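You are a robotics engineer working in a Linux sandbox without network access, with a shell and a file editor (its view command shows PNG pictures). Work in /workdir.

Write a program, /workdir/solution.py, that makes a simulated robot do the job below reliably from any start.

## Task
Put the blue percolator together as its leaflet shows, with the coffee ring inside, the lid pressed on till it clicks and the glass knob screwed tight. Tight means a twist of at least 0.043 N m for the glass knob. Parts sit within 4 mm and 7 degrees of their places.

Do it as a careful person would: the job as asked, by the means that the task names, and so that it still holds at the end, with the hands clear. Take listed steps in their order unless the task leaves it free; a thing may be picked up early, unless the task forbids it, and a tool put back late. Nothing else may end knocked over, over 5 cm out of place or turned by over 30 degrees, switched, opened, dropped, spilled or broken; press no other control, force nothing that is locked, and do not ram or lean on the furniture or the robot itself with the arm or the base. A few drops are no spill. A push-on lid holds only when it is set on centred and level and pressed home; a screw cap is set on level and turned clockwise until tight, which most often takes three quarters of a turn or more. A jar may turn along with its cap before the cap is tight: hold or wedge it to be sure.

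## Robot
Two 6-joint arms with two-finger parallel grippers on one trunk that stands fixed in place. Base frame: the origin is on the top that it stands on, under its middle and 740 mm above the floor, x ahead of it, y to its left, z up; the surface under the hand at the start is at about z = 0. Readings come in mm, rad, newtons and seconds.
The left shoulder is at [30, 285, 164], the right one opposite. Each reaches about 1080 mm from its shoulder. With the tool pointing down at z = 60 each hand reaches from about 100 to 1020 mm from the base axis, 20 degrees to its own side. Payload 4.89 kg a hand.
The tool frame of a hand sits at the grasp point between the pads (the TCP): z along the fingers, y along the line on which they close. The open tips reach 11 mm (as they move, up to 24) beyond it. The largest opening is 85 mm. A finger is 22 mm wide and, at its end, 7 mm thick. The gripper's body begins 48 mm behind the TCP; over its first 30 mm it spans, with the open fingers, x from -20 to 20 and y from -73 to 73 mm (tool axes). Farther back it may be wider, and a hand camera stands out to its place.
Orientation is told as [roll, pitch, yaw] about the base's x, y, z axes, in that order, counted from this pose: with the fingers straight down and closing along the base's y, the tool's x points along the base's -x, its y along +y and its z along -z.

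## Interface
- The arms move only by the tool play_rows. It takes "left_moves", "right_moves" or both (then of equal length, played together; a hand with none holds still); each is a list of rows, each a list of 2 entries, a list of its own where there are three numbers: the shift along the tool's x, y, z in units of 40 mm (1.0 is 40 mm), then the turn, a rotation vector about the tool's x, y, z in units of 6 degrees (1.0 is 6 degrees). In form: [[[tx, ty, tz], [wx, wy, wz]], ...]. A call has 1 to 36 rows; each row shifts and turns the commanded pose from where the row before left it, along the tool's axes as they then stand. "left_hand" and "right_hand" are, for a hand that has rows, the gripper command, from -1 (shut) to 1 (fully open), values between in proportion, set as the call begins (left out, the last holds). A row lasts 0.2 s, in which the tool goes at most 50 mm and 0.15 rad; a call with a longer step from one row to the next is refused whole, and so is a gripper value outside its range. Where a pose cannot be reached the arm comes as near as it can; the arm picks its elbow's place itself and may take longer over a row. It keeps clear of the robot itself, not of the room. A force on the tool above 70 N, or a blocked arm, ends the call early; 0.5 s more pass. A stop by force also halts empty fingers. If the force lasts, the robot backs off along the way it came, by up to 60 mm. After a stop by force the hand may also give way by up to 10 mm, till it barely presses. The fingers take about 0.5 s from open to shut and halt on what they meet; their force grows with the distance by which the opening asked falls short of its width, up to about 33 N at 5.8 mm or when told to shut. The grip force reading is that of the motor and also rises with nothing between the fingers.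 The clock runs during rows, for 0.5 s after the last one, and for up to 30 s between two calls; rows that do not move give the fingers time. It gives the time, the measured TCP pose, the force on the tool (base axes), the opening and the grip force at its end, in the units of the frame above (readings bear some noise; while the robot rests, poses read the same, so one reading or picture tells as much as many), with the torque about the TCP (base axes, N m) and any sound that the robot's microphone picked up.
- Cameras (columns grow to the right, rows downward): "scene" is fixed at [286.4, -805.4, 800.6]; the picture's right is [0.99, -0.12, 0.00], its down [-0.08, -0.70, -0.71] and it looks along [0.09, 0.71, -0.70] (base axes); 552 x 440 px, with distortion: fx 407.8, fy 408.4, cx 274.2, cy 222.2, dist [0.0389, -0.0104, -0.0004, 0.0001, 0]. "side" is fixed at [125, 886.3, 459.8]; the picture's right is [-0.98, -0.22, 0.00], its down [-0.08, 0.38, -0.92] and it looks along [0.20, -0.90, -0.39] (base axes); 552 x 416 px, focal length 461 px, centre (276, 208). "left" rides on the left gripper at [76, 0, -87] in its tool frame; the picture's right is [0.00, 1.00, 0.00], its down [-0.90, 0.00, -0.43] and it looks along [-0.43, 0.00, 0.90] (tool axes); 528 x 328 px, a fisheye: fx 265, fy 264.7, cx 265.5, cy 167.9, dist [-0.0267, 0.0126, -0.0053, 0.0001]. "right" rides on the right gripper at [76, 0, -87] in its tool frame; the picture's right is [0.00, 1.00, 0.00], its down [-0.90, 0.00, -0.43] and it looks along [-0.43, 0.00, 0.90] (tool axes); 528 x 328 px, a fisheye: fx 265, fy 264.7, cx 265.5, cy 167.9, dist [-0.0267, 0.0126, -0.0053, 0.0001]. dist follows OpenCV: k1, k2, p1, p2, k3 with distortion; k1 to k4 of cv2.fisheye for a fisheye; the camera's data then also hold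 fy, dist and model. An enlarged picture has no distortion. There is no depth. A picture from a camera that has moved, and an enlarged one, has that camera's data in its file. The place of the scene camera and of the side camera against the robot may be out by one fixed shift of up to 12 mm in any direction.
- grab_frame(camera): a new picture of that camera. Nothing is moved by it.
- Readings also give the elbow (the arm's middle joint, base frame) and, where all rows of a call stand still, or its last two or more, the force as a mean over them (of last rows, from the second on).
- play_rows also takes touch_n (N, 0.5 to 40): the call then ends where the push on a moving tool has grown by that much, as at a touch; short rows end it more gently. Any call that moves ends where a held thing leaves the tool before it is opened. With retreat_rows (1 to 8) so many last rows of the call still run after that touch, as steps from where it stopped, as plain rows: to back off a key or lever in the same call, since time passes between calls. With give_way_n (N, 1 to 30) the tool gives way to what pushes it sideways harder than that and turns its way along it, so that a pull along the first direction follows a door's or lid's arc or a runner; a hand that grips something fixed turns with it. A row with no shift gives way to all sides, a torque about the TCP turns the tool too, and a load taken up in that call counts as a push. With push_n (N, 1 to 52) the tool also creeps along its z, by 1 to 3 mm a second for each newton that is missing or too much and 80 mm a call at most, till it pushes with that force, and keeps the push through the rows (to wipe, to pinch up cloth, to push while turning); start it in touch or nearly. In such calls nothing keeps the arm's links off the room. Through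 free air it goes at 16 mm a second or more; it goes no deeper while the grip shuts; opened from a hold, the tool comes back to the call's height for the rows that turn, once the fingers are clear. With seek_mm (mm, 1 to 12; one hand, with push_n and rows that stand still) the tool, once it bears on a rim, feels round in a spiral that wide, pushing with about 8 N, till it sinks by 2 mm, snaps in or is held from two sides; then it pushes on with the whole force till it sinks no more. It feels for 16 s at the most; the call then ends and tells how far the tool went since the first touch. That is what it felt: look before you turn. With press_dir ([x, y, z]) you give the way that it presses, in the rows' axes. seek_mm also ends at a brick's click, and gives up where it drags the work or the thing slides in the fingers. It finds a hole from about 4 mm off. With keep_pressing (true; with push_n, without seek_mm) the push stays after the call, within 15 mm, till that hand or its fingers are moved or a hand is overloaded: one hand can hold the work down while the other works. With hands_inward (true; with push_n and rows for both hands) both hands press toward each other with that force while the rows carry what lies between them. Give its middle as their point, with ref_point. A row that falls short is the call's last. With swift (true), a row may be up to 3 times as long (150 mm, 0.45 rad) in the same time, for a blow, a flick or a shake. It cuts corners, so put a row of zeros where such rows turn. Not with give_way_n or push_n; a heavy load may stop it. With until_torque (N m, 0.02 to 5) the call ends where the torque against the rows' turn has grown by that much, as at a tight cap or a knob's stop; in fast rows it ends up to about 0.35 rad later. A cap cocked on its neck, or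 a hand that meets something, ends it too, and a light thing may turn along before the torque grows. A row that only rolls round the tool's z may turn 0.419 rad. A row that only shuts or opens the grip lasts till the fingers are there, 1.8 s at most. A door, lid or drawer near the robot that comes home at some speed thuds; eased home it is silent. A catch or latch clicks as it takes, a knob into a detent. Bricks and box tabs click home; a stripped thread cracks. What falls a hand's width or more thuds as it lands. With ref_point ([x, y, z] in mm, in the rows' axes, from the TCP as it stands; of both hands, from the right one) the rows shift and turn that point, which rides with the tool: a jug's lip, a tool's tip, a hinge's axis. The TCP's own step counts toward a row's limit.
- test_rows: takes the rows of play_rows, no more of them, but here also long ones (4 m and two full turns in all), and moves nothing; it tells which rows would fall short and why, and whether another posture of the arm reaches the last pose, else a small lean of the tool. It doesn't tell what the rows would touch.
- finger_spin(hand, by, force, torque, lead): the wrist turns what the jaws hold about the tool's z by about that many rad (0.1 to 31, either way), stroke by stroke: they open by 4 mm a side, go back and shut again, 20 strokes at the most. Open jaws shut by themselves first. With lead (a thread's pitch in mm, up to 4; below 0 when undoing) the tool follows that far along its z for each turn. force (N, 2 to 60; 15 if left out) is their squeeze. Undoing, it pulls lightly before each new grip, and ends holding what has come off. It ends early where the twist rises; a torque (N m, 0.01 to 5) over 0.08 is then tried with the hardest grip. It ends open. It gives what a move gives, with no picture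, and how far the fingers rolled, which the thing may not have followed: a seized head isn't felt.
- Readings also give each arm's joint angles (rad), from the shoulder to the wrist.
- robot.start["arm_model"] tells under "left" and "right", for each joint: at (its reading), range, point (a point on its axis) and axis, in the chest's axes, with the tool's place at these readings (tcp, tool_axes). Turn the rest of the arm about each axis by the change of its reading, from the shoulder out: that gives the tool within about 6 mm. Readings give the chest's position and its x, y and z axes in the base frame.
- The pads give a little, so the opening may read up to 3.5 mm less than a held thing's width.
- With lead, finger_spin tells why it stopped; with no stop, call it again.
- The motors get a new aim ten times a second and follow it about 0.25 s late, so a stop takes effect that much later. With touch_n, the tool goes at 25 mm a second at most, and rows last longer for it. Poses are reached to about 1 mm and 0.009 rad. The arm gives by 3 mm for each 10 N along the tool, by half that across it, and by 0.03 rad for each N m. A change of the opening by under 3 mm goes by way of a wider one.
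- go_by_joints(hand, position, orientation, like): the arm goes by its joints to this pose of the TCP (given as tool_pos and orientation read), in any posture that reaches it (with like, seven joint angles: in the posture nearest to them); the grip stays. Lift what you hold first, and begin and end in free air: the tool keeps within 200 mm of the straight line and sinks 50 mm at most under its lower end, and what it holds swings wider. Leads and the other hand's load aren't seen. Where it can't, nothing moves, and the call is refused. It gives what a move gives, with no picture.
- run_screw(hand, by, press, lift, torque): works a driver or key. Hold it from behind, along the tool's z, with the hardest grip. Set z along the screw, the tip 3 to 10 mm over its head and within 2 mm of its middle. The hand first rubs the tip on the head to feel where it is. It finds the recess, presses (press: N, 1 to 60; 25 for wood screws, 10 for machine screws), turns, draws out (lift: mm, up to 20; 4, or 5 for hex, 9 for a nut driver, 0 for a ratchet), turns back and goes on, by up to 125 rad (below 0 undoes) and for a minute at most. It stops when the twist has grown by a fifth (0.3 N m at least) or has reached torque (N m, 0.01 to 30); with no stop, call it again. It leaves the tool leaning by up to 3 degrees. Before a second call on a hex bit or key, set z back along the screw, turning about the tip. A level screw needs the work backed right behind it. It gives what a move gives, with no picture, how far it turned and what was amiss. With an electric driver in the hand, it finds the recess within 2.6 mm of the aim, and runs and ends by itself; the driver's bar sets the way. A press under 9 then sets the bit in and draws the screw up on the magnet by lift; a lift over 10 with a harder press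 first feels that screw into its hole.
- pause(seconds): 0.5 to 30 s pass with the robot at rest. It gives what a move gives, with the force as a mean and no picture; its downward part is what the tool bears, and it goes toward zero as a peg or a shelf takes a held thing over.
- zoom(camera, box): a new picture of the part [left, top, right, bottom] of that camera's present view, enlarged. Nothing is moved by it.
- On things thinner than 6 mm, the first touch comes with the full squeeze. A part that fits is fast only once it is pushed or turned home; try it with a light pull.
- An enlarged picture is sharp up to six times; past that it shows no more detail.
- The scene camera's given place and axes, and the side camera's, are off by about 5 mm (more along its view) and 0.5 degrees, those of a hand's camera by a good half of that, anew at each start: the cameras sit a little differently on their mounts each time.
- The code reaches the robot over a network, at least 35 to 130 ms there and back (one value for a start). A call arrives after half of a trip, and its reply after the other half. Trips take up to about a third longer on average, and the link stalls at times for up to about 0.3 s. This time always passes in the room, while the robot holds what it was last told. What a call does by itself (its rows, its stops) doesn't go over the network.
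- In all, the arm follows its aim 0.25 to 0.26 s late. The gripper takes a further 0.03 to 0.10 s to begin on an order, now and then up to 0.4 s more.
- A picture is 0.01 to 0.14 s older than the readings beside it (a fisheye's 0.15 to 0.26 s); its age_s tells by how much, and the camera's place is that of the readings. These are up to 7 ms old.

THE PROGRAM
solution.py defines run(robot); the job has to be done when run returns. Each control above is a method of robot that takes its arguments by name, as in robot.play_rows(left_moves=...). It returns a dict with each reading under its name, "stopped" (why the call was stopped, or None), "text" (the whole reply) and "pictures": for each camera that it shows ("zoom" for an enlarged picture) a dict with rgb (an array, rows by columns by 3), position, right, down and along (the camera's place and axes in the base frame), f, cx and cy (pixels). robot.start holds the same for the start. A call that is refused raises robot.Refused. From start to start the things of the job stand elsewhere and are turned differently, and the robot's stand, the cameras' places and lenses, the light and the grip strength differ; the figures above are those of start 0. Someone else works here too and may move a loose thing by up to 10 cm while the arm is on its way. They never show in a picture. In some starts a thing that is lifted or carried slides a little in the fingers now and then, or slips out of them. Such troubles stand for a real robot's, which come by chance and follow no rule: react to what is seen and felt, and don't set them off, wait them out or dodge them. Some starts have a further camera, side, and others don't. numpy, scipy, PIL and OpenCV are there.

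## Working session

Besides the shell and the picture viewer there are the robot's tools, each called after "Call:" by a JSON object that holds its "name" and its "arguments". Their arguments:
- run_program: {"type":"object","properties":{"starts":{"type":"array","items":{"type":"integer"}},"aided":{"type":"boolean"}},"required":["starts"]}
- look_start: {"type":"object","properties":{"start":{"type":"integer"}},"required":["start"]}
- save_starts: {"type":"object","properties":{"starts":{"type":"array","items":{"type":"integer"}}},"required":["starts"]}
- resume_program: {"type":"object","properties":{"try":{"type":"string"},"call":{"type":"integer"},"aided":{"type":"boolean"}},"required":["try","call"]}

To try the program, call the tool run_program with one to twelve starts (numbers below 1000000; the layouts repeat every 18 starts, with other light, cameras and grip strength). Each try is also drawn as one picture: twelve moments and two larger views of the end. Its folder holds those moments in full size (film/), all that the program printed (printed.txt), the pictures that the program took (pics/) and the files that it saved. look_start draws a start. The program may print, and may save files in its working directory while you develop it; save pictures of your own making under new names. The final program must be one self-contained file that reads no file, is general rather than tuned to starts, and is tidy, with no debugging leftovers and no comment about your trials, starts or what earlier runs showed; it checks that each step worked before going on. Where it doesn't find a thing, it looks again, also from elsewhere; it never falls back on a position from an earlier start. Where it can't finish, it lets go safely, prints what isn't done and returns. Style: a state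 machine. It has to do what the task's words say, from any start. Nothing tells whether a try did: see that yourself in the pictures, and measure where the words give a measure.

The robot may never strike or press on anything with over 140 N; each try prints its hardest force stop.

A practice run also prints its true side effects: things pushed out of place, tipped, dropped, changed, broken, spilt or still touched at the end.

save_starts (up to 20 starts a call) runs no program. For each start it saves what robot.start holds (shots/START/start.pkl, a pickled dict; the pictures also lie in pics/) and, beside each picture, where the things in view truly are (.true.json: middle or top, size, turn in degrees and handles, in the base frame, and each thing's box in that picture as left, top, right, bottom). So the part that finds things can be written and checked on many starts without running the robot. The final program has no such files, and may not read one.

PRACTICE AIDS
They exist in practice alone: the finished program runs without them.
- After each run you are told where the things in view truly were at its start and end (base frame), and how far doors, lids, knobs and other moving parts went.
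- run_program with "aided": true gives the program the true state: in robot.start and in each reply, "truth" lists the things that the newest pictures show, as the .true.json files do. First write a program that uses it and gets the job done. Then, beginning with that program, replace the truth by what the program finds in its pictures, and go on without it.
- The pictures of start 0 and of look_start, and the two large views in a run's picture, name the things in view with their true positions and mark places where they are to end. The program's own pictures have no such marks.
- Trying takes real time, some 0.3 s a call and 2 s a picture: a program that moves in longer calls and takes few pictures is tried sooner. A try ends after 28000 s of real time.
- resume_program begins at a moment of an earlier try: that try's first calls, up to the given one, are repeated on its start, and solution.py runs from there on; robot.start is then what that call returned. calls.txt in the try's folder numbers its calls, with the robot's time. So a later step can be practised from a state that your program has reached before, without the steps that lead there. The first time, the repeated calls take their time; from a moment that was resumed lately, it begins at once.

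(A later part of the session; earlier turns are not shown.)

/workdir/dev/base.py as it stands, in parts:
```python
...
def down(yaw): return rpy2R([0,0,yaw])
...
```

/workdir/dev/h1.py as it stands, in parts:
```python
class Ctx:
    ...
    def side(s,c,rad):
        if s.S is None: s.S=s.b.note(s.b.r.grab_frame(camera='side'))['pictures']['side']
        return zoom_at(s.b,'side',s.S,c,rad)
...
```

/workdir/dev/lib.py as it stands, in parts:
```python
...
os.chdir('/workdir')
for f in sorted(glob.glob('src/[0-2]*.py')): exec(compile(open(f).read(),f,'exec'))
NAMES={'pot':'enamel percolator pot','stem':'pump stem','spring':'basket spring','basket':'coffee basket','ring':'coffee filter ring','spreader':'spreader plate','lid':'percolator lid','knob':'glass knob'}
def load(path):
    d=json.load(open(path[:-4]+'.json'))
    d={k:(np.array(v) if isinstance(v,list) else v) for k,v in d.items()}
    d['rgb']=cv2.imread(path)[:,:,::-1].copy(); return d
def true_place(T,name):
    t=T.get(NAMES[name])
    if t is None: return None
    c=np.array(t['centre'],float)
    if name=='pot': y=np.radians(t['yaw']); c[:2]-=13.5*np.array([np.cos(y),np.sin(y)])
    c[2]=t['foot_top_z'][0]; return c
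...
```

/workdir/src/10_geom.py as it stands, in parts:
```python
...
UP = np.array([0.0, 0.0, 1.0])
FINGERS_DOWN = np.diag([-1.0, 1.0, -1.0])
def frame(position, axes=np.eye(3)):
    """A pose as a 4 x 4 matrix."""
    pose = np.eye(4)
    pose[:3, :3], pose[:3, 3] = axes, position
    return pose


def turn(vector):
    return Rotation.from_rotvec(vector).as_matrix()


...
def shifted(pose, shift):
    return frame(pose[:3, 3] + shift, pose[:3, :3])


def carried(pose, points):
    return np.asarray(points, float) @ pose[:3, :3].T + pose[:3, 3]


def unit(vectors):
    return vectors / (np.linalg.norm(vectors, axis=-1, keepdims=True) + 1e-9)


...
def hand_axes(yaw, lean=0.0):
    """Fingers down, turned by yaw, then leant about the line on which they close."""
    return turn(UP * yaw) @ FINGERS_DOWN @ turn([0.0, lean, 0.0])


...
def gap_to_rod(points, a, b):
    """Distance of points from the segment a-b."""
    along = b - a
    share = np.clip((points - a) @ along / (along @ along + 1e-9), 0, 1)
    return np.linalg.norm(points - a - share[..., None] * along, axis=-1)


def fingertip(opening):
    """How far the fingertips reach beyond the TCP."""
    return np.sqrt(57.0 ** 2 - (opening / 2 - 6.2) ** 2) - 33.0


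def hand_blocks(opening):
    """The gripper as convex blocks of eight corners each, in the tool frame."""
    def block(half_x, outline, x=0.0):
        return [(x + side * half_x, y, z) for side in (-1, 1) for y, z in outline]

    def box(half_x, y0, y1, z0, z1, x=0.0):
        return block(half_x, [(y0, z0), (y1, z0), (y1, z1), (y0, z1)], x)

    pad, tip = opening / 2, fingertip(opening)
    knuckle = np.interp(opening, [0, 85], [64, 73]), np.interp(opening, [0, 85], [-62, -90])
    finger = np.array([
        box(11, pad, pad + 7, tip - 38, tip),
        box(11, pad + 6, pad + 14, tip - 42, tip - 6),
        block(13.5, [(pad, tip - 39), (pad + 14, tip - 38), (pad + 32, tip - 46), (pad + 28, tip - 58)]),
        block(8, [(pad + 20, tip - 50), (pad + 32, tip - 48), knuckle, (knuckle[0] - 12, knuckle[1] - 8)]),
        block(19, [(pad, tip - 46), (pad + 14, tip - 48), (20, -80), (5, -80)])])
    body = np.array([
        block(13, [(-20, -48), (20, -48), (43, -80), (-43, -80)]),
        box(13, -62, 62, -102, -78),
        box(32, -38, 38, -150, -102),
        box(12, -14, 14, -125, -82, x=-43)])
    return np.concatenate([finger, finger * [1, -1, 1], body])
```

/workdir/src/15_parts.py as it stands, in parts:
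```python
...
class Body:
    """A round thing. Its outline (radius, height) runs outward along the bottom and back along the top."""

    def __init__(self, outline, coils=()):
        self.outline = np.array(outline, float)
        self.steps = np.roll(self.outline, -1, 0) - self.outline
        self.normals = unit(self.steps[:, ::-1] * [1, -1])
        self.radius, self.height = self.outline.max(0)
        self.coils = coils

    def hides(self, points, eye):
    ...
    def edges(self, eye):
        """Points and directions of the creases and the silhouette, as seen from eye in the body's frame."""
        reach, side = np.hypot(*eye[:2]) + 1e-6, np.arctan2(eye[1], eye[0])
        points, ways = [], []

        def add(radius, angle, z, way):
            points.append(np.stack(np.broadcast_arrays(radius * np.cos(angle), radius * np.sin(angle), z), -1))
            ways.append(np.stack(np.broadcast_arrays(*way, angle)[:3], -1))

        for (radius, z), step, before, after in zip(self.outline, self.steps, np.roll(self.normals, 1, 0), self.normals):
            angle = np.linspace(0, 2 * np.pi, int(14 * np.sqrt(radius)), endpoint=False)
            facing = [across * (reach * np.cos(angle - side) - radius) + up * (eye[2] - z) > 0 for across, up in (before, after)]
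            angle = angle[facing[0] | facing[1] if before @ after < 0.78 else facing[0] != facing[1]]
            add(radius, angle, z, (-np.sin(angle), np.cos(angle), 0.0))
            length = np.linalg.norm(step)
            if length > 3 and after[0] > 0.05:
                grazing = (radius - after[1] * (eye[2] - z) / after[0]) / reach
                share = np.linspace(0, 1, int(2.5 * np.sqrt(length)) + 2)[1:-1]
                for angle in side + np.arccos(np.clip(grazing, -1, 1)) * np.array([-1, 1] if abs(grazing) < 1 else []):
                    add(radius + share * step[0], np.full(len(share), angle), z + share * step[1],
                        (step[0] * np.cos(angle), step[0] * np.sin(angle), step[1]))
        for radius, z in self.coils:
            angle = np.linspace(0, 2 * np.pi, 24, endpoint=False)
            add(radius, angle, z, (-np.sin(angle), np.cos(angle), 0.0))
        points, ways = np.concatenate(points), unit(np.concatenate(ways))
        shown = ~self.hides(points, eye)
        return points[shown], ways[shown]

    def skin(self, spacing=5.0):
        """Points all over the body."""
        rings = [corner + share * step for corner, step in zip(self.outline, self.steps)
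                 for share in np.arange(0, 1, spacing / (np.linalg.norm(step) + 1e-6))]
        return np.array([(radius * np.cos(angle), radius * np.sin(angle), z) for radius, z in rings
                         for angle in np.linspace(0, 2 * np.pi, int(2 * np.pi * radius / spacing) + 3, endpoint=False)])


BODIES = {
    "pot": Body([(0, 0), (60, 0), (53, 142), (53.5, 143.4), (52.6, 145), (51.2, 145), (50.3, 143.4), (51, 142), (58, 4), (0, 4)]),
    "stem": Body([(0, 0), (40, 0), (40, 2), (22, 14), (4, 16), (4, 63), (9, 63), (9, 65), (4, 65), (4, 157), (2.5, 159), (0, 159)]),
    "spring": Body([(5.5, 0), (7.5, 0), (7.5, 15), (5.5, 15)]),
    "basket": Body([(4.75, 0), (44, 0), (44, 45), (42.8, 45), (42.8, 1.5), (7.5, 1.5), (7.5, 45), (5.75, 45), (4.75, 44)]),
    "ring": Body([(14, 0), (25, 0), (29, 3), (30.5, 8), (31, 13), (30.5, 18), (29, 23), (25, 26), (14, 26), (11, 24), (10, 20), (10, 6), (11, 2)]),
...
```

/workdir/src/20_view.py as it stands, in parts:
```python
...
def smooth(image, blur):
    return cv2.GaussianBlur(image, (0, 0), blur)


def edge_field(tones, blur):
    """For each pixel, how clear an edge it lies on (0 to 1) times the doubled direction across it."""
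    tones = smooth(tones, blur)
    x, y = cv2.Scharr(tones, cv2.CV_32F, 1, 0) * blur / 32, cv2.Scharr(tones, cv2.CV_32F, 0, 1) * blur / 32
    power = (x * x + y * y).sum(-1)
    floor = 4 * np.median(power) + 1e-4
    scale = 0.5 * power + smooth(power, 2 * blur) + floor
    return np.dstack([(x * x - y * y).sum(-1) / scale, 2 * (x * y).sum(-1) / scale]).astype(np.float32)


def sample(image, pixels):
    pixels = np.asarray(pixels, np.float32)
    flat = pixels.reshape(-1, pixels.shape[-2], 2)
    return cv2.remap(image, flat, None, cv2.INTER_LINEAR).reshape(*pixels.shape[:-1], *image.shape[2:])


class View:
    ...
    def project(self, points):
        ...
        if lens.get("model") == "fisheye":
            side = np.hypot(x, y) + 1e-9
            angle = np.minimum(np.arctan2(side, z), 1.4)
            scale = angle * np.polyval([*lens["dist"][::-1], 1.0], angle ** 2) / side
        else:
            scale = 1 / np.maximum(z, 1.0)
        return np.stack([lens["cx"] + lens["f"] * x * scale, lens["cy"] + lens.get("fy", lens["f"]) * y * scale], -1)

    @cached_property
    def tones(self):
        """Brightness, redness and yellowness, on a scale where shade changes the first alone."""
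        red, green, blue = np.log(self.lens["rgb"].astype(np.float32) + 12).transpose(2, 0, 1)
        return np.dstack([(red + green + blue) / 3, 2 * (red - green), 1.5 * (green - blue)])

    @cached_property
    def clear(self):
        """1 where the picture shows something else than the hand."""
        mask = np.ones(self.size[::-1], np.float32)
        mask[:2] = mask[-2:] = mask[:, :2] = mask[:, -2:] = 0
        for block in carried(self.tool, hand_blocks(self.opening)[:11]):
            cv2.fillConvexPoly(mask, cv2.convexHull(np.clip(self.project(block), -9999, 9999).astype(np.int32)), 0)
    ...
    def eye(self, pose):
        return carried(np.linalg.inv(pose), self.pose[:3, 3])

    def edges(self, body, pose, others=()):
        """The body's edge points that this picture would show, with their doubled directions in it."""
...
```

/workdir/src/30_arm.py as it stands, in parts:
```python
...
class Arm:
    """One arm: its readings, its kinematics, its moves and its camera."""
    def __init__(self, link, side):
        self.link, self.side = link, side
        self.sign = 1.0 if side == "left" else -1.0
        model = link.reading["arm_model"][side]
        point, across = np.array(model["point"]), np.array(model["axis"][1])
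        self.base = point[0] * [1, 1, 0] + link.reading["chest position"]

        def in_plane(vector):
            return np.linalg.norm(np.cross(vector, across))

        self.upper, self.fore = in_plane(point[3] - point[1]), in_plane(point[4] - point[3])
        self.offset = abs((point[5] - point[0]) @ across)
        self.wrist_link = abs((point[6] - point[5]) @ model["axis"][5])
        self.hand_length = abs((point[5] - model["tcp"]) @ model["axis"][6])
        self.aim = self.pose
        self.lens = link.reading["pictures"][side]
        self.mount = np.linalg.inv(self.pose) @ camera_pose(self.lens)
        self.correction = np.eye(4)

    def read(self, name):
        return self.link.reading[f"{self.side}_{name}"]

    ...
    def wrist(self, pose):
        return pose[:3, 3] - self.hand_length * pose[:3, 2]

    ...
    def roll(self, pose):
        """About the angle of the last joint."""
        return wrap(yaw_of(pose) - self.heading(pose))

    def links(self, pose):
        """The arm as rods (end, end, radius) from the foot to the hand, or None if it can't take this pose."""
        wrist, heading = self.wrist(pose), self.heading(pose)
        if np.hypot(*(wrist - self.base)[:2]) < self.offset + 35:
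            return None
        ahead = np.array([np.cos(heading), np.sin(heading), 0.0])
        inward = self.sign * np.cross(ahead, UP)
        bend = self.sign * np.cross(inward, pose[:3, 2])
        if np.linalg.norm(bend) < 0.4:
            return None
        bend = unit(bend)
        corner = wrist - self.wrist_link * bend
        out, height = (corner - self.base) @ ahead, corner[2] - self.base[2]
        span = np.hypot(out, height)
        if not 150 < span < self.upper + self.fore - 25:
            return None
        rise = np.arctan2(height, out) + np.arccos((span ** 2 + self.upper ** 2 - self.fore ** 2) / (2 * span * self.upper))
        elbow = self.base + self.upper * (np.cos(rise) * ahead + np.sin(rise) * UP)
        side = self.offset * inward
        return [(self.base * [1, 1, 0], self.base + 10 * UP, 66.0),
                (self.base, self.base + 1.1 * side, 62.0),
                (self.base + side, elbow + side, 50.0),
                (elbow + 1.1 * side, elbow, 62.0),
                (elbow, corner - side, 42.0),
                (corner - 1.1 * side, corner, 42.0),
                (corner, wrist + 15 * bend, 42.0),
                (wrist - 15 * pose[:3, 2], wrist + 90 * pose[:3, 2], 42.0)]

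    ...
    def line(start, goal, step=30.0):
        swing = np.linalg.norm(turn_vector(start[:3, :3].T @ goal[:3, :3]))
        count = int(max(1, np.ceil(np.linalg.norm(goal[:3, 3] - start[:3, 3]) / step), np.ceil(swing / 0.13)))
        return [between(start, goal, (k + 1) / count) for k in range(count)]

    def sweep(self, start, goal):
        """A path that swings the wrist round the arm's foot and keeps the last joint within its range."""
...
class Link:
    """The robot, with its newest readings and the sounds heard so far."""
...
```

```bash
cd /workdir && df -h . | tail -1; du -sh runs; cat runs/013_start0/printed.txt | tail -25 | cut -c1-260; tail -12 runs/014_start0/printed.txt | cut -c1-330; grep -h "stop [^N]" runs/007_start0/printed.txt | head -4 | cut -c1-330; head -8 runs/016_start18/calls.txt | cut -c1-200
```

```text
/dev/vda        252G  1.7G   80G   3% /
260M	runs
move       t=628.2 p=[424.5, -201.9, 204.4] o=[-0.005, -0.004, -0.749] F=[0.5, -0.2, -4.1] T=[-0.12, 0.02, 0.02] w=33.9 g=33.0 stop=None
   T [-0.004  0.018  0.012] 0.022 yaw -0.749 [('knob', -79.0), ('percolator lid', -82.0), ('pot', 164.0)]
move       t=634.6 p=[424.9, -202.6, 204.3] o=[-0.005, -0.002, -0.821] F=[0.2, -0.4, -1.1] T=[-0.08, 0.0, 0.04] w=33.9 g=32.5 stop=None
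   T [-0.074  0.018  0.002] 0.015 yaw -0.82 [('knob', -83.0), ('percolator lid', -84.0), ('pot', 162.0)]
move       t=641.0 p=[424.5, -203.1, 204.4] o=[-0.004, 0.0, -0.888] F=[0.6, -1.2, -1.1] T=[-0.19, 0.06, 0.06] w=33.9 g=32.6 stop=None
   T [-0.164  0.096  0.056] 0.012 yaw -0.888 [('knob', -87.0), ('percolator lid', -85.0), ('pot', 161.0)]
move       t=647.4 p=[424.4, -202.6, 204.4] o=[-0.007, -0.002, -0.956] F=[-0.5, -0.8, -0.2] T=[-0.03, 0.11, 0.04] w=33.9 g=32.9 stop=None
   T [-0.014  0.072  0.018] 0.015 yaw -0.956 [('knob', -91.0), ('percolator lid', -85.0), ('pot', 161.0)]
move       t=653.9 p=[425.1, -202.2, 205.0] o=[0.002, 0.0, -1.026] F=[-0.4, -0.9, 0.5] T=[-0.02, 0.01, 0.0] w=33.9 g=32.6 stop=None
      | heard: pop
   T [-0.002  0.002 -0.004] 0.014 yaw -1.026 [('knob', -95.0), ('percolator lid', -89.0), ('pot', 161.0)]
move       t=661.3 p=[425.3, -202.2, 204.8] o=[0.0, 0.0, -1.101] F=[0.0, 0.4, 1.4] T=[-0.05, 0.05, -0.04] w=33.9 g=32.5 stop=None
   T [-0.034  0.06  -0.008] 0.019 yaw -1.101 [('knob', -100.0), ('percolator lid', -93.0), ('pot', 161.0)]
move       t=667.7 p=[425.2, -202.3, 204.8] o=[-0.002, 0.0, -1.171] F=[0.0, -0.3, -0.4] T=[-0.02, 0.05, 0.01] w=33.9 g=33.0 stop=None
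   T [ 0.004  0.014 -0.014] 0.017 yaw -1.171 [('knob', -104.0), ('percolator lid', -97.0), ('pot', 161.0)]
move       t=674.0 p=[425.3, -202.2, 204.8] o=[-0.002, 0.0, -1.239] F=[0.5, -0.5, 0.6] T=[0.01, 0.04, -0.03] w=33.9 g=32.8 stop=None
   T [-0.004  0.004 -0.016] 0.02 yaw -1.237 [('knob', -107.0), ('percolator lid', -101.0), ('pot', 161.0)]
move       t=680.4 p=[425.5, -202.2, 204.8] o=[0.0, 0.0, -1.307] F=[-0.3, -0.6, 3.3] T=[-0.01, 0.01, 0.04] w=33.9 g=32.8 stop=None
   T [-0.008  0.028  0.002] 0.025 yaw -1.309 [('knob', -111.0), ('percolator lid', -105.0), ('pot', 161.0)]
move       t=686.9 p=[425.5, -202.2, 204.8] o=[-0.002, 0.0, -1.379] F=[1.0, -0.2, 0.1] T=[0.01, -0.02, -0.01] w=33.9 g=33.0 stop=None
   T [ 0.     0.    -0.014] 0.021 yaw -1.379 [('knob', -116.0), ('percolator lid', -109.0), ('pot', 161.0)]
move       t=693.4 p=[425.6, -202.7, 204.9] o=[-0.001, 0.0, -1.45] F=[-1.5, 0.5, 3.0] T=[0.03, 0.03, 0.05] w=33.9 g=32.5 stop=None
   T [0.014 0.012 0.016] 0.023 yaw -1.45 [('knob', -120.0), ('percolator lid', -113.0), ('pot', 161.0)]
move       t=699.8 p=[424.8, -202.6, 204.8] o=[0.0, 0.0, -1.52] F=[0.6, -0.4, 2.0] T=[0.01, 0.01, 0.01] w=33.9 g=32.4 stop=None
   T [-0.008 -0.006  0.024] 0.019 yaw -1.522 [('knob', -124.0), ('percolator lid', -117.0), ('pot', 161.0)]
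move       t=492.6 p=[427.2, -200.7, 204.1] o=[-0.001, 0.0, -0.438] F=[-0.7, 0.7, 13.6] T=[-0.05, 0.01, 0.33] w=33.6 g=32.9 stop=None
   T [-0.077  0.002  0.112] [-0.2 -1.4 12.1] z 204.1 yaw -0.445 [('knob', -92.0), ('percolator lid', -73.0), ('pot', 177.0)] [166.0, 201.0] rel -19.0
move       t=500.2 p=[427.1, -201.0, 204.1] o=[-0.002, -0.002, -0.49] F=[-0.3, -0.7, 12.6] T=[-0.03, 0.12, 0.22] w=33.6 g=32.8 stop=None
   T [-0.083  0.078  0.062] [-0.5 -0.4 12.1] z 204.1 yaw -0.498 [('knob', -94.0), ('percolator lid', -75.0), ('pot', 175.0)] [166.0, 201.0] rel -19.0
move       t=507.8 p=[427.1, -200.8, 204.1] o=[-0.001, -0.001, -0.539] F=[-0.5, -1.5, 11.6] T=[-0.03, 0.11, 0.24] w=33.6 g=32.0 stop=None
   T [-0.12   0.078  0.065] [-0.6 -0.6 11.8] z 204.1 yaw -0.548 [('knob', -97.0), ('percolator lid', -78.0), ('pot', 173.0)] [166.0, 201.0] rel -19.0
move       t=515.3 p=[427.3, -200.6, 204.1] o=[-0.004, 0.0, -0.59] F=[0.8, 1.1, 10.6] T=[-0.07, -0.07, 0.32] w=33.6 g=32.7 stop=None
   T [-0.015  0.03   0.043] [-0.2  1.4 11.3] z 203.9 yaw -0.597 [('knob', -99.0), ('percolator lid', -80.0), ('pot', 172.0)] [166.0, 201.0] rel -19.0
move       t=522.8 p=[427.0, -200.5, 203.9] o=[0.0, 0.002, -0.638] F=[-0.9, -1.2, 11.8] T=[-0.03, -0.08, 0.3] w=33.6 g=32.8 stop=None
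   T [-0.038  0.075  0.113] [ 0.   0.9 11.7] z 203.9 yaw -0.644 [('knob', -102.0), ('percolator lid', -83.0), ('pot', 169.0)] [166.0, 201.0] rel -19.0
move       t=530.3 p=[426.9, -200.9, 203.9] o=[0.002, 0.0, -0.691] F=[0.8, 1.2, 11.5] T=[-0.09, 0.12, 0.26] w=33.6 g=32.8 stop=None
   T [-0.093  0.113  0.128] [ 0.3  1.3 12. ] z 203.9 yaw -0.696 [('knob', -104.0), ('percolator lid', -85.0), ('pot', 167.0)] [166.0, 201.0] rel -19.0
1 2.6 s play_rows
2 4.4 s play_rows
3 6.4 s play_rows
4 6.4 s grab_frame
5 9.0 s play_rows
6 9.1 s grab_frame
7 11.7 s play_rows
8 11.7 s grab_frame
```

```bash
cd /workdir && python3 - <<'E'
s=open('src/15_parts.py').read()
s=s[:s.index('BODIES = {')]
s+='''@dataclass(eq=False)
class Part:
    name: str
    body: Body
    marks: list           # circles (radius, height) that show from above, the outermost first
    tint: tuple           # its redness and yellowness against the table
    clear_fit: float      # the least agreement of its edges with a picture's that counts as seeing it
    seat: float = 0.0     # height of its foot in the finished percolator
    guide: "Part" = None  # what it is centred on
    width: float = 0.0    # the opening that holds it
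    tips: float = 0.0     # height of the fingertips over its foot as they hold it
    slack: float = 24.0   # how much wider the fingers open to take it
    lean: float = 30.0    # degrees that the hand may lean
    drop: float = 0.0     # how far it slides down alone, where the hand can't follow

    def grasp(self, place, yaw, lean):
        """The tool's pose for holding the part where it stands."""
        axes = hand_axes(yaw, lean)
        pinch = place[:3, 3] + UP * (self.tips + 8 * np.cos(lean) + 11 * abs(np.sin(lean)))
        return frame(pinch - (fingertip(self.width) - 8) * axes[:, 2], axes)


POT = Part(
    "pot",
    Body([(0, 0), (60, 0), (52.2, 142), (52.7, 143.4), (51.2, 145), (49.7, 143.4), (50.5, 142), (58, 4), (0, 4)]),
    marks=[(52.6, 143.4)], tint=(-1.0, -1.15), clear_fit=0.3)
STEM = Part(
    "pump stem",
    Body([(0, 0), (40, 0), (40, 2), (22, 14), (4, 16), (4, 63), (9, 63), (9, 65), (4, 65), (4, 157), (2.5, 159), (0, 159)]),
    marks=[(40, 2), (9, 65)], tint=(-0.15, -0.28), clear_fit=0.3, seat=4, guide=POT, width=8, tips=124)
SPRING = Part(
    "spring",
    Body([(5.5, 0), (7.5, 0), (7.5, 15), (5.5, 15)]),
    marks=[(7.5, 8)], tint=(-0.07, -0.17), clear_fit=0.3, seat=69, guide=STEM, width=15, tips=2.5, drop=25)
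BASKET = Part(
    "basket",
    Body([(4.75, 0), (44, 0), (44, 45), (42.8, 45), (42.8, 1.5), (7.5, 1.5), (7.5, 45), (5.75, 45), (4.75, 44)]),
    marks=[(43.5, 45), (7, 45)], tint=(-0.22, -0.36), clear_fit=0.3, seat=85, guide=STEM, width=14.5, tips=25, slack=20, lean=20)
RING = Part(
    "coffee ring",
    Body([(14, 0), (25, 0), (29, 3), (30.5, 8), (31, 13), (30.5, 18), (29, 23), (25, 26), (14, 26), (11, 24), (10, 20), (10, 6), (11, 2)]),
    marks=[(31, 14), (11, 22)], tint=(0.07, 0.03), clear_fit=0.3, seat=88, guide=BASKET, width=61, tips=6, drop=38)
SPREADER = Part(
    "spreader plate",
    Body([(4.75, 0), (45, 0), (45, 2), (11, 2), (11, 18), (4.75, 18)]),
    marks=[(45, 2), (11, 18)], tint=(-0.28, -0.43), clear_fit=0.3, seat=130, guide=BASKET, width=21, tips=5, lean=40)
LID = Part(
    "lid",
    Body([(49.5, 0), (49.5, 8), (53.5, 8), (53.5, 10.5), (40, 17), (17.5, 25), (17.5, 36), (11.5, 36), (11.5, 22), (40, 14), (48, 8), (48, 0)]),
    marks=[(53.5, 10), (17.5, 36), (11.5, 36)], tint=(-0.74, -0.9), clear_fit=0.3, seat=137, guide=POT, width=34.5, tips=26)
KNOB = Part(
    "glass knob",
    Body([(0, 0), (11, 0), (11, 8), (16.3, 8), (16.3, 11), (14.3, 14), (16.8, 22), (16.8, 28), (11, 35), (0, 35)]),
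    marks=[(16.7, 22)], tint=(-0.32, -0.18), clear_fit=0.3, seat=172, guide=LID, width=33.5, tips=13, lean=40)

LEAFLET_ORDER = [POT, STEM, SPRING, BASKET, RING, SPREADER, LID, KNOB]

# The pot's handle lies along its x axis, its spout opposite. Rods are (end, end, radius).
HANDLE_AND_SPOUT = [((58, 0, 121), (101, 0, 121), 8), ((101, 0, 121), (101, 0, 37), 8), ((101, 0, 37), (62, 0, 37), 8),
                    ((-76, 0, 142), (-52, 14, 142), 4), ((-76, 0, 142), (-52, -14, 142), 4), ((-76, 0, 142), (-55, 0, 100), 5)]
'''
s=s.replace('''    def __init__(self, outline, coils=()):''','''    def __init__(self, outline):''').replace("        self.coils = coils\n","")
s=s.replace('''        for radius, z in self.coils:
            angle = np.linspace(0, 2 * np.pi, 24, endpoint=False)
            add(radius, angle, z, (-np.sin(angle), np.cos(angle), 0.0))
''','')
s=s.replace('''    def skin(self, spacing=5.0):
        """Points all over the body."""
''','''    @cached_property
    def skin(self):
        """Points all over the body."""
        spacing = 5.0
''')
open('src/15_parts.py','w').write(s)

s=open('src/10_geom.py').read()
s=s.replace('''        box(12, -14, 14, -125, -82, x=-43)])''','''        box(12, -14, 14, -125, -82, x=-43),
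        box(18, -8, 8, -128, -100, x=50),
        box(17, -14, 14, -115, -80, x=80)])''')
s+='''

def beads(rods):
    """Rods (end, end, radius) as a chain of balls (x, y, z, radius)."""
    return np.concatenate([np.linspace([*a, radius], [*b, radius], int(np.linalg.norm(np.subtract(b, a)) / (0.6 * radius)) + 2)
                           for a, b, radius in rods])


def circle(radius, count=24):
    angle = np.linspace(0, 2 * np.pi, count, endpoint=False)
    return radius * np.stack([np.cos(angle), np.sin(angle), 0 * angle], -1)
'''
open('src/10_geom.py','w').write(s)
E
cat > src/00_head.py <<'E'
"""Puts the blue percolator together as its leaflet shows.

The hand cameras find the parts by their round edges. A state machine then takes each part in
turn, measures it in the fingers and the pot below it, lowers it by touch and checks its seat.
Lengths are in mm, angles in rad, poses 4 x 4 matrices in the base frame.
"""
from dataclasses import dataclass
from functools import cached_property, lru_cache

import cv2
import numpy as np
from scipy.optimize import least_squares
from scipy.spatial import cKDTree
from scipy.spatial.transform import Rotation

E
cat > src/25_sight.py <<'E'
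# ------------------------------------------------------------ finding parts

MAP_PITCH = 2.0
TABLE_MIDDLE, TABLE_REACH = np.array([250.0, 0.0]), np.array([400.0, 700.0])


def table_grid(middle, reach, pitch=MAP_PITCH):
    xs, ys = (at + np.arange(-half, half, pitch) for at, half in zip(middle, reach))
    return np.stack(np.meshgrid(xs, ys), -1).astype(np.float32)


def at_height(grid, z):
    return np.dstack([grid, np.full(grid.shape[:2], z)])


def table_tones(view):
    pixels = view.project(at_height(table_grid(TABLE_MIDDLE, (260, 480), 12), 0))
    shown = sample(view.clear, pixels) > 0.5
    return np.median(sample(view.tones, pixels)[shown] if shown.sum() > 50 else view.tones[view.clear > 0], axis=0)


def band(inner, outer):
    """Kernels over a ring on the map: its mean, and the two that weigh edges which run along it."""
    reach = int(outer / MAP_PITCH) + 2
    x, y = np.meshgrid(*[np.arange(-reach, reach + 1, dtype=np.float32) * MAP_PITCH] * 2)
    radius = np.hypot(x, y) + 1e-6
    weight = np.clip(np.minimum(radius - inner, outer - radius) / MAP_PITCH + 0.5, 0, 1)
    weight /= weight.sum()
    return weight, weight * (x * x - y * y) / radius ** 2, weight * 2 * x * y / radius ** 2


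def likeness(view, part, grid):
    """For each spot of the grid, how much the view looks like the part standing there on the bare table."""
    coarse = cv2.resize(grid, None, fx=0.25, fy=0.25, interpolation=cv2.INTER_AREA)
    roundness = 0.0
    for radius, z in part.marks[::-1]:
        pixels = cv2.resize(view.project(at_height(coarse, z)).astype(np.float32), grid.shape[1::-1])
        tones, clear = sample(view.tones, pixels), sample(view.clear, pixels)
        field = edge_field(tones, 0.8) * clear[..., None]
        kernels = band(radius - 1.2, radius + 1.2)[1:]
        roundness += sum(cv2.filter2D(field[..., k], -1, kernels[k]) for k in (0, 1)) / len(part.marks)
    tint = (tones - table_tones(view))[..., 1:]
    off_colour = np.linalg.norm(cv2.filter2D(tint, -1, band(-9, 0.85 * radius)[0]) - part.tint, axis=-1)
    coloured = np.exp(-0.5 * (off_colour / (0.08 + 0.25 * np.hypot(*part.tint))) ** 2)
    bare = np.exp(-0.5 * (smooth(tint, 1.0) ** 2).sum(-1) / 0.17 ** 2) * np.clip(1 - np.linalg.norm(field, axis=-1), 0, 1)
    alone = cv2.filter2D(bare * clear, -1, band(radius + 6, radius + 20)[0])
    return (np.maximum(roundness, 0) * (0.3 + 0.7 * coloured) * (0.15 + 0.85 * alone)).astype(np.float32)


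def likely_spots(views, part, middle=TABLE_MIDDLE, reach=TABLE_REACH, count=12):
    """The likeliest places of the part as (score, pose), best first, by the two views that agree best."""
    grid = table_grid(middle, reach)
    maps = np.array([smooth(cv2.dilate(likeness(view, part, grid), np.ones((5, 5), np.uint8)), 1.0) for view in views])
    scores, spots = np.sort(maps, 0)[-2:].mean(0), []
    while len(spots) < count and scores.max() > 0.08:
        spot = grid[np.unravel_index(scores.argmax(), scores.shape)]
        spots.append((scores.max(), frame([*spot, 0.0])))
        scores[np.linalg.norm(grid - spot, axis=-1) < part.body.radius + 10] = 0
    return spots


def with_handle(views, place):
    """The pot's pose, turned so that its handle and spout lie where the views are blue."""
    points = beads(HANDLE_AND_SPOUT)[:, :3]
    points = points[(points[:, 2] > 110) & (abs(points[:, 0]) > 62)]
    poses = [frame(place[:3, 3], turn(UP * yaw)) for yaw in np.radians(np.arange(0, 360, 3))]
    votes = np.zeros(len(poses))
    for view in views:
        blue = smooth((view.tones[..., 2] < table_tones(view)[2] - 0.45) * view.clear, 1.0)
        votes += sample(blue, view.project([carried(pose, points) for pose in poses])).mean(1)
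    return poses[votes.argmax()]


def rim_rays(view, middle, radius):
    """Rays, in the camera's frame, to where a blue rim meets the table behind it."""
    radii = radius + np.arange(-4, 4, 0.1)
    outward = circle(1.0, 120)
    pixels = view.project(middle + outward[:, None] * radii[:, None])
    red, _, blue = view.lens["rgb"].astype(np.float32).transpose(2, 0, 1)
    warmth = sample(smooth(red - blue, 1.0), pixels)
    slope = warmth[:, 4:] - warmth[:, :-4]
    near_peak = abs(np.arange(slope.shape[1]) - slope.argmax(1)[:, None]) < 8
    weight = (np.maximum(slope - 0.5 * slope.max(1, keepdims=True), 0) + 1e-9) * near_peak
    points = middle + outward * (weight @ radii[2:-2] / weight.sum(1))[:, None]
    sharp = (slope.max(1) > 0.4 * np.median(slope.max(1))) & (sample(view.clear, pixels).min(1) > 0.5)
    return carried(np.linalg.inv(view.pose), points[sharp])


def camera_correction(views, middles, radius):
    """How the camera really sits on its mount, from views of one rim; also the rim's mean misfit."""
    rays = [rim_rays(view, middle, radius) for view, middle in zip(views, middles)]
    x, y, height = np.mean(middles, 0)

    def misfit(guess):
        gaps = [guess[:3] / 30, guess[3:6] * 5, [guess[8] - radius]]
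        for view, bundle in zip(views, rays):
            camera = view.given @ frame(guess[:3], turn(guess[3:6]))
            ways = bundle @ camera[:3, :3].T
            hits = camera[:2, 3] + ways[:, :2] * (height - camera[2, 3]) / ways[:, 2:]
            gaps.append(np.linalg.norm(hits - guess[6:8], axis=1) - guess[8])
        return np.concatenate(gaps)

    best = least_squares(misfit, [0] * 6 + [x, y, radius], loss="soft_l1", f_scale=0.15, x_scale=[1] * 3 + [0.005] * 3 + [1] * 3)
    return frame(best.x[:3], turn(best.x[3:6])), np.median(abs(best.fun))
E
python3 - <<'E'
s=open('/workdir/src/20_view.py').read()
s=s.replace('''    floor = 4 * np.median(power) + 1e-4
    scale = 0.5 * power + smooth(power, 2 * blur) + floor
''','''    scale = 0.5 * power + smooth(power, 2 * blur) + 1e-3
''')
open('/workdir/src/20_view.py','w').write(s)
s=open('/workdir/src/30_arm.py').read()
s=s.replace("(self.base, self.base + 1.1 * side, 62.0)","(self.base, self.base + 1.18 * side, 61.0)")
s=s.replace('''        self.correction = np.eye(4)

''','''        self.correction, self.calibrated = np.eye(4), False

''')
open('/workdir/src/30_arm.py','w').write(s)
E
cat > src/40_cell.py <<'E'
# ---------------------------------------------------------- room to move in

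TRUNK = [((0, 0, 0), (0, 0, 900), 22), ((-90, 0, 65), (50, 0, 65), 38), ((0, 0, 0), (0, 0, 20), 58)]
SAFE_HEIGHT = 195.0  # over everything on the table
MOST_ROLL = 2.75


@lru_cache
def hand_tree(opening):
    """Points all through the hand, for asking how far something is from it."""
    points = []
    for corners in hand_blocks(opening):
        a, b, c, d = corners[:4]
        lengths = np.linalg.norm([b - a, c - d, d - a, c - b, corners[4] - a], axis=1)
        counts = (np.array([max(lengths[:2]), max(lengths[2:4]), lengths[4]]) / 4).astype(int) + 2
        face = np.linspace(np.linspace(a, b, counts[0]), np.linspace(d, c, counts[0]), counts[1])
        points.append(np.linspace(face, face + corners[4] - a, counts[2]).reshape(-1, 3))
    return cKDTree(np.concatenate(points))


def room(arm, pose, opening, obstacles, load=None):
    """The least gap between the arm at this pose and the obstacles (balls). load is the held thing's body and pose in the hand."""
    links = arm.links(pose)
    if links is None or abs(arm.roll(pose)) > MOST_ROLL + 0.15:
        return -np.inf
    gaps = [(gap_to_rod(obstacles[:, :3], a, b) - obstacles[:, 3] - radius).min() for a, b, radius in links[1:]]
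    balls = np.concatenate([obstacles, beads(links[:5])])
    points = carried(np.linalg.inv(pose), balls[:, :3])
    near = np.linalg.norm(points, axis=1) - balls[:, 3] < 230
    gaps.append(np.min(hand_tree(round(opening / 3) * 3).query(points[near])[0] - balls[near, 3], initial=60))
    if load:
        body, held = load
        robot = balls[:, 3] > 20
        axis = carried(held, [UP * 0, UP * body.height])
        gaps.append((gap_to_rod(points[robot], *axis) - balls[robot, 3]).min() - body.radius + 12)
    return min(gaps)


class Cell:
    """What stands where, and the ways that the arms have among it."""

    def __init__(self, arms):
        self.arms, self.places = arms, {}

    def other(self, arm):
        return self.arms[arm is self.arms[0]]

    def obstacles(self, arm, without=(), other_pose=None):
        """The trunk, the other arm and the parts, as balls."""
        other = self.other(arm)
        pose = other.aim if other_pose is None else other_pose
        balls = [beads(TRUNK + (other.links(pose) or []) + [(*carried(pose, [-UP * 100, -UP * 60]), 100)])]
        for part, place in self.places.items():
            if part not in without:
                balls.append(np.pad(carried(place, part.body.skin), ((0, 0), (0, 1))))
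        if POT in self.places:
            extras = beads(HANDLE_AND_SPOUT)
            balls.append(np.c_[carried(self.places[POT], extras[:, :3]), extras[:, 3]])
        return np.concatenate(balls)

    def is_free(self, part, place):
        """Whether the part could stand here, clear of the robot's feet and of the other parts."""
        taken = [(arm.base, 75) for arm in self.arms] + [(UP, 50)]
        taken += [(where[:3, 3], other.body.radius) for other, where in self.places.items() if other is not part]
        return all(np.hypot(*(place[:3, 3] - middle)[:2]) > radius + part.body.radius - 6 for middle, radius in taken)

    def route(self, arm, goal, opening, load=None):
        """A clear path to the goal: straight up, across above everything, straight down. None if there is none."""
        def raised(pose, more=0.0):
            lowest = pose[2, 3] - 28 if load is None else carried(pose @ load[1], load[0].skin)[:, 2].min()
            return shifted(pose, UP * (max(0.0, SAFE_HEIGHT - lowest) + more))

        def outward(pose):
            away = (arm.wrist(pose) - arm.base) * [1, 1, 0]
            return shifted(pose, unit(away) * np.clip(420 - np.linalg.norm(away), -150, 150))

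        obstacles = self.obstacles(arm)
        for more, detour in ((0, False), (0, True), (70, False), (70, True)):
            start, end = raised(arm.aim, more), raised(goal, more)
            stops = [start, outward(start), outward(end), end] if detour else [start, end]
            across = [pose for a, b in zip(stops, stops[1:]) for pose in arm.sweep(a, b)]
            least = min(8.0, room(arm, start, opening, obstacles, load) - 1)
            if all(room(arm, pose, opening, obstacles, load) > least for pose in across):
                return arm.line(arm.aim, start) + across + arm.line(end, goal)
        return None

    def parking(self, arm):
        """A pose out of the other arm's way: as far round to its own side as its shoulder has room."""
        obstacles, best = self.obstacles(arm, other_pose=frame([400, -arm.sign * 700, 400], FINGERS_DOWN)), None
        for heading in np.arange(0, 1.3, 0.15):
            axes = turn(UP * arm.sign * heading)
            pose = frame(arm.base * [1, 1, 0] + axes @ [330, -arm.sign * arm.offset, 400], axes @ FINGERS_DOWN)
            if best is not None and room(arm, pose, 85, obstacles) < 15:
                break
            best = pose
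        return best

    def grasps(self, part, usual_arm):
        """The ways to take the part, as (arm, tool pose), the best first."""
        place, opening, options = self.places[part], part.width + part.slack, []
        for arm in self.arms:
            obstacles = self.obstacles(arm, [part], self.parking(self.other(arm)))
            for lean in np.radians([lean for lean in (0, 10, 20, 30, 40, -10, -20) if lean <= part.lean]):
                for yaw in np.radians(np.arange(0, 360, 15)):
                    pose = part.grasp(place, yaw, lean)
                    stretch = np.hypot(*(arm.wrist(pose) - arm.base)[:2])
                    cost = (90 * abs(lean) + 8 * (lean < 0) + 3 * abs(arm.roll(pose)) + 5 * (arm is not usual_arm)
                            + 6 * (not arm.calibrated) + max(0, stretch - 600) / 10 + max(0, 240 - stretch) / 3)
                    if abs(arm.roll(pose)) < MOST_ROLL and arm.links(pose):
                        options.append((cost, arm, pose, obstacles))
        found = []
        for cost, arm, pose, obstacles in sorted(options, key=lambda option: option[0]):
            if len(found) >= 8 and cost > sorted(option[0] for option in found)[7]:
                break
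            gap = min(room(arm, shifted(pose, UP * rise), opening, obstacles) for rise in (0, 50, 100, 150, 210))
            if gap > 7:
                found.append((cost + 1.2 * max(0, 28 - gap), arm, pose))
        return [(arm, pose) for _, arm, pose in sorted(found, key=lambda option: option[0])]
E
python3 - <<'E'
s=open('/workdir/dev/lib.py').read()
s=s.replace("src/[0-2]*.py","src/[0-5]*.py")
s=s.replace("def load(","P=dict(zip(NAMES,LEAFLET_ORDER)); KEY={p:n for n,p in P.items()}; BODIES={n:p.body for n,p in P.items()}\ndef load(")
open('/workdir/dev/lib.py','w').write(s)
E
cat > dev/t5.py <<'E'
from lib import *
class R: pass
for s in range(18):
    r=R(); r.start=pickle.load(open(f'shots/{s}/start.pkl','rb')); T={}
    for f in glob.glob(f'shots/{s}/pics/*.true.json'):
        for t in json.load(open(f))['things']: T[t['name']]=t
    if s==13: T['basket spring']=dict(centre=[116,160,8],foot_top_z=[0,16])
    link=Link(r); arms=[Arm(link,'left'),Arm(link,'right')]; cell=Cell(arms)
    for n,p in P.items(): cell.places[p]=frame(true_place(T,n),turn(UP*np.radians(T[NAMES[n]]['yaw'] if n=='pot' else 0)))
    arm=None; out=[]; t0=time.time()
    for p in LEAFLET_ORDER[1:]:
        g=cell.grasps(p,arm)
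        if not g: out.append(KEY[p]+' NONE'); del cell.places[p]; continue
        arm,pose=g[0]; arm.calibrated=True
        ob=cell.obstacles(arm,[p],cell.parking(cell.other(arm)))
        gap=min(room(arm,shifted(pose,UP*z),p.width+p.slack,ob) for z in (0,50,100,150,210))
        lean=np.degrees(np.arcsin(pose[2,0]))
        out.append(f"{KEY[p][:4]} {arm.side[0]}{'' if abs(lean)<1 else ' L%d'%round(lean)} g{gap:.0f} r{np.hypot(*(arm.wrist(pose)-arm.base)[:2]):.0f}")
        del cell.places[p]
    print(s,' | '.join(out),round(time.time()-t0))
E
cd dev && python3 t5.py
```

```text
0 stem l g60 r387 | spri l g60 r260 | bask l g50 r562 | ring l g60 r401 | spre l g60 r529 | lid r g60 r293 | knob r L20 g28 r264 14
1 stem l L10 g53 r236 | spri l g60 r316 | bask l g60 r435 | ring l L10 g38 r239 | spre r L10 g37 r239 | lid r g60 r374 | knob r g60 r442 17
2 stem l g28 r196 | spri l g60 r277 | bask l g60 r340 | ring l g60 r420 | spre r L10 g32 r245 | lid r g54 r273 | knob r g24 r499 31
3 stem l g60 r419 | spri l L-10 g10 r341 | bask l g60 r439 | ring l L10 g28 r247 | spre r g60 r378 | lid r L10 g33 r254 | knob r g27 r414 103
4 stem l g60 r335 | spri l g60 r374 | bask l g33 r225 | ring l g60 r443 | spre r L10 g36 r247 | lid r g60 r302 | knob r g18 r407 41
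5 stem l g60 r347 | spri l g29 r445 | bask l g60 r415 | ring l L10 g60 r280 | spre l g26 r563 | lid l g45 r682 | knob r g60 r292 35
6 stem l g60 r363 | spri l g31 r259 | bask l g60 r486 | ring l g60 r328 | spre l g60 r343 | lid r g60 r431 | knob r g60 r529 12
7 stem l g60 r317 | spri l g13 r490 | bask l L10 g33 r217 | ring l g60 r402 | spre r L10 g33 r240 | lid r L20 g36 r243 | knob r L10 g28 r236 59
8 stem l g60 r245 | spri l g29 r415 | bask l g59 r459 | ring l L10 g59 r278 | spre r L10 g58 r276 | lid r g60 r374 | knob r g60 r281 18
9 stem l g60 r414 | spri l L10 g24 r237 | bask l g60 r514 | ring l g60 r348 | spre r g55 r253 | lid r g54 r298 | knob r L30 g29 r252 21
10 stem r g60 r436 | spri r g43 r467 | bask l g32 r232 | ring l g29 r281 | spre r L20 g35 r246 | lid r g60 r451 | knob r g60 r353 25
11 stem l g60 r280 | spri l L10 g55 r275 | bask l g60 r449 | ring l g60 r327 | spre l g60 r422 | lid r g36 r236 | knob r L20 g28 r252 15
12 stem l g60 r299 | spri l g36 r455 | bask l g28 r438 | ring l g55 r252 | spre l g32 r437 | lid r g33 r346 | knob r L30 g17 r243 20
13 stem r g37 r421 | spri l g60 r266 | bask l g60 r357 | ring l L10 g30 r241 | spre l g54 r474 | lid r g60 r369 | knob r g60 r267 13
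14 stem l g60 r437 | spri l g60 r291 | bask l L10 g35 r256 | ring l g60 r456 | spre l g60 r612 | lid l g32 r697 | knob r L10 g28 r250 24
15 stem l g60 r297 | spri l L10 g31 r259 | bask l g60 r271 | ring l g60 r355 | spre r g54 r298 | lid r L20 g31 r237 | knob r g60 r286 22
16 stem r g60 r550 | spri l L10 g31 r253 | bask l g60 r436 | ring l g27 r519 | spre r L10 g31 r247 | lid r g60 r403 | knob r g49 r247 29
17 stem l g47 r364 | spri l g43 r284 | bask l L10 g35 r218 | ring l g28 r366 | spre r L20 g36 r271 | lid r g60 r321 | knob r g28 r375 43
```

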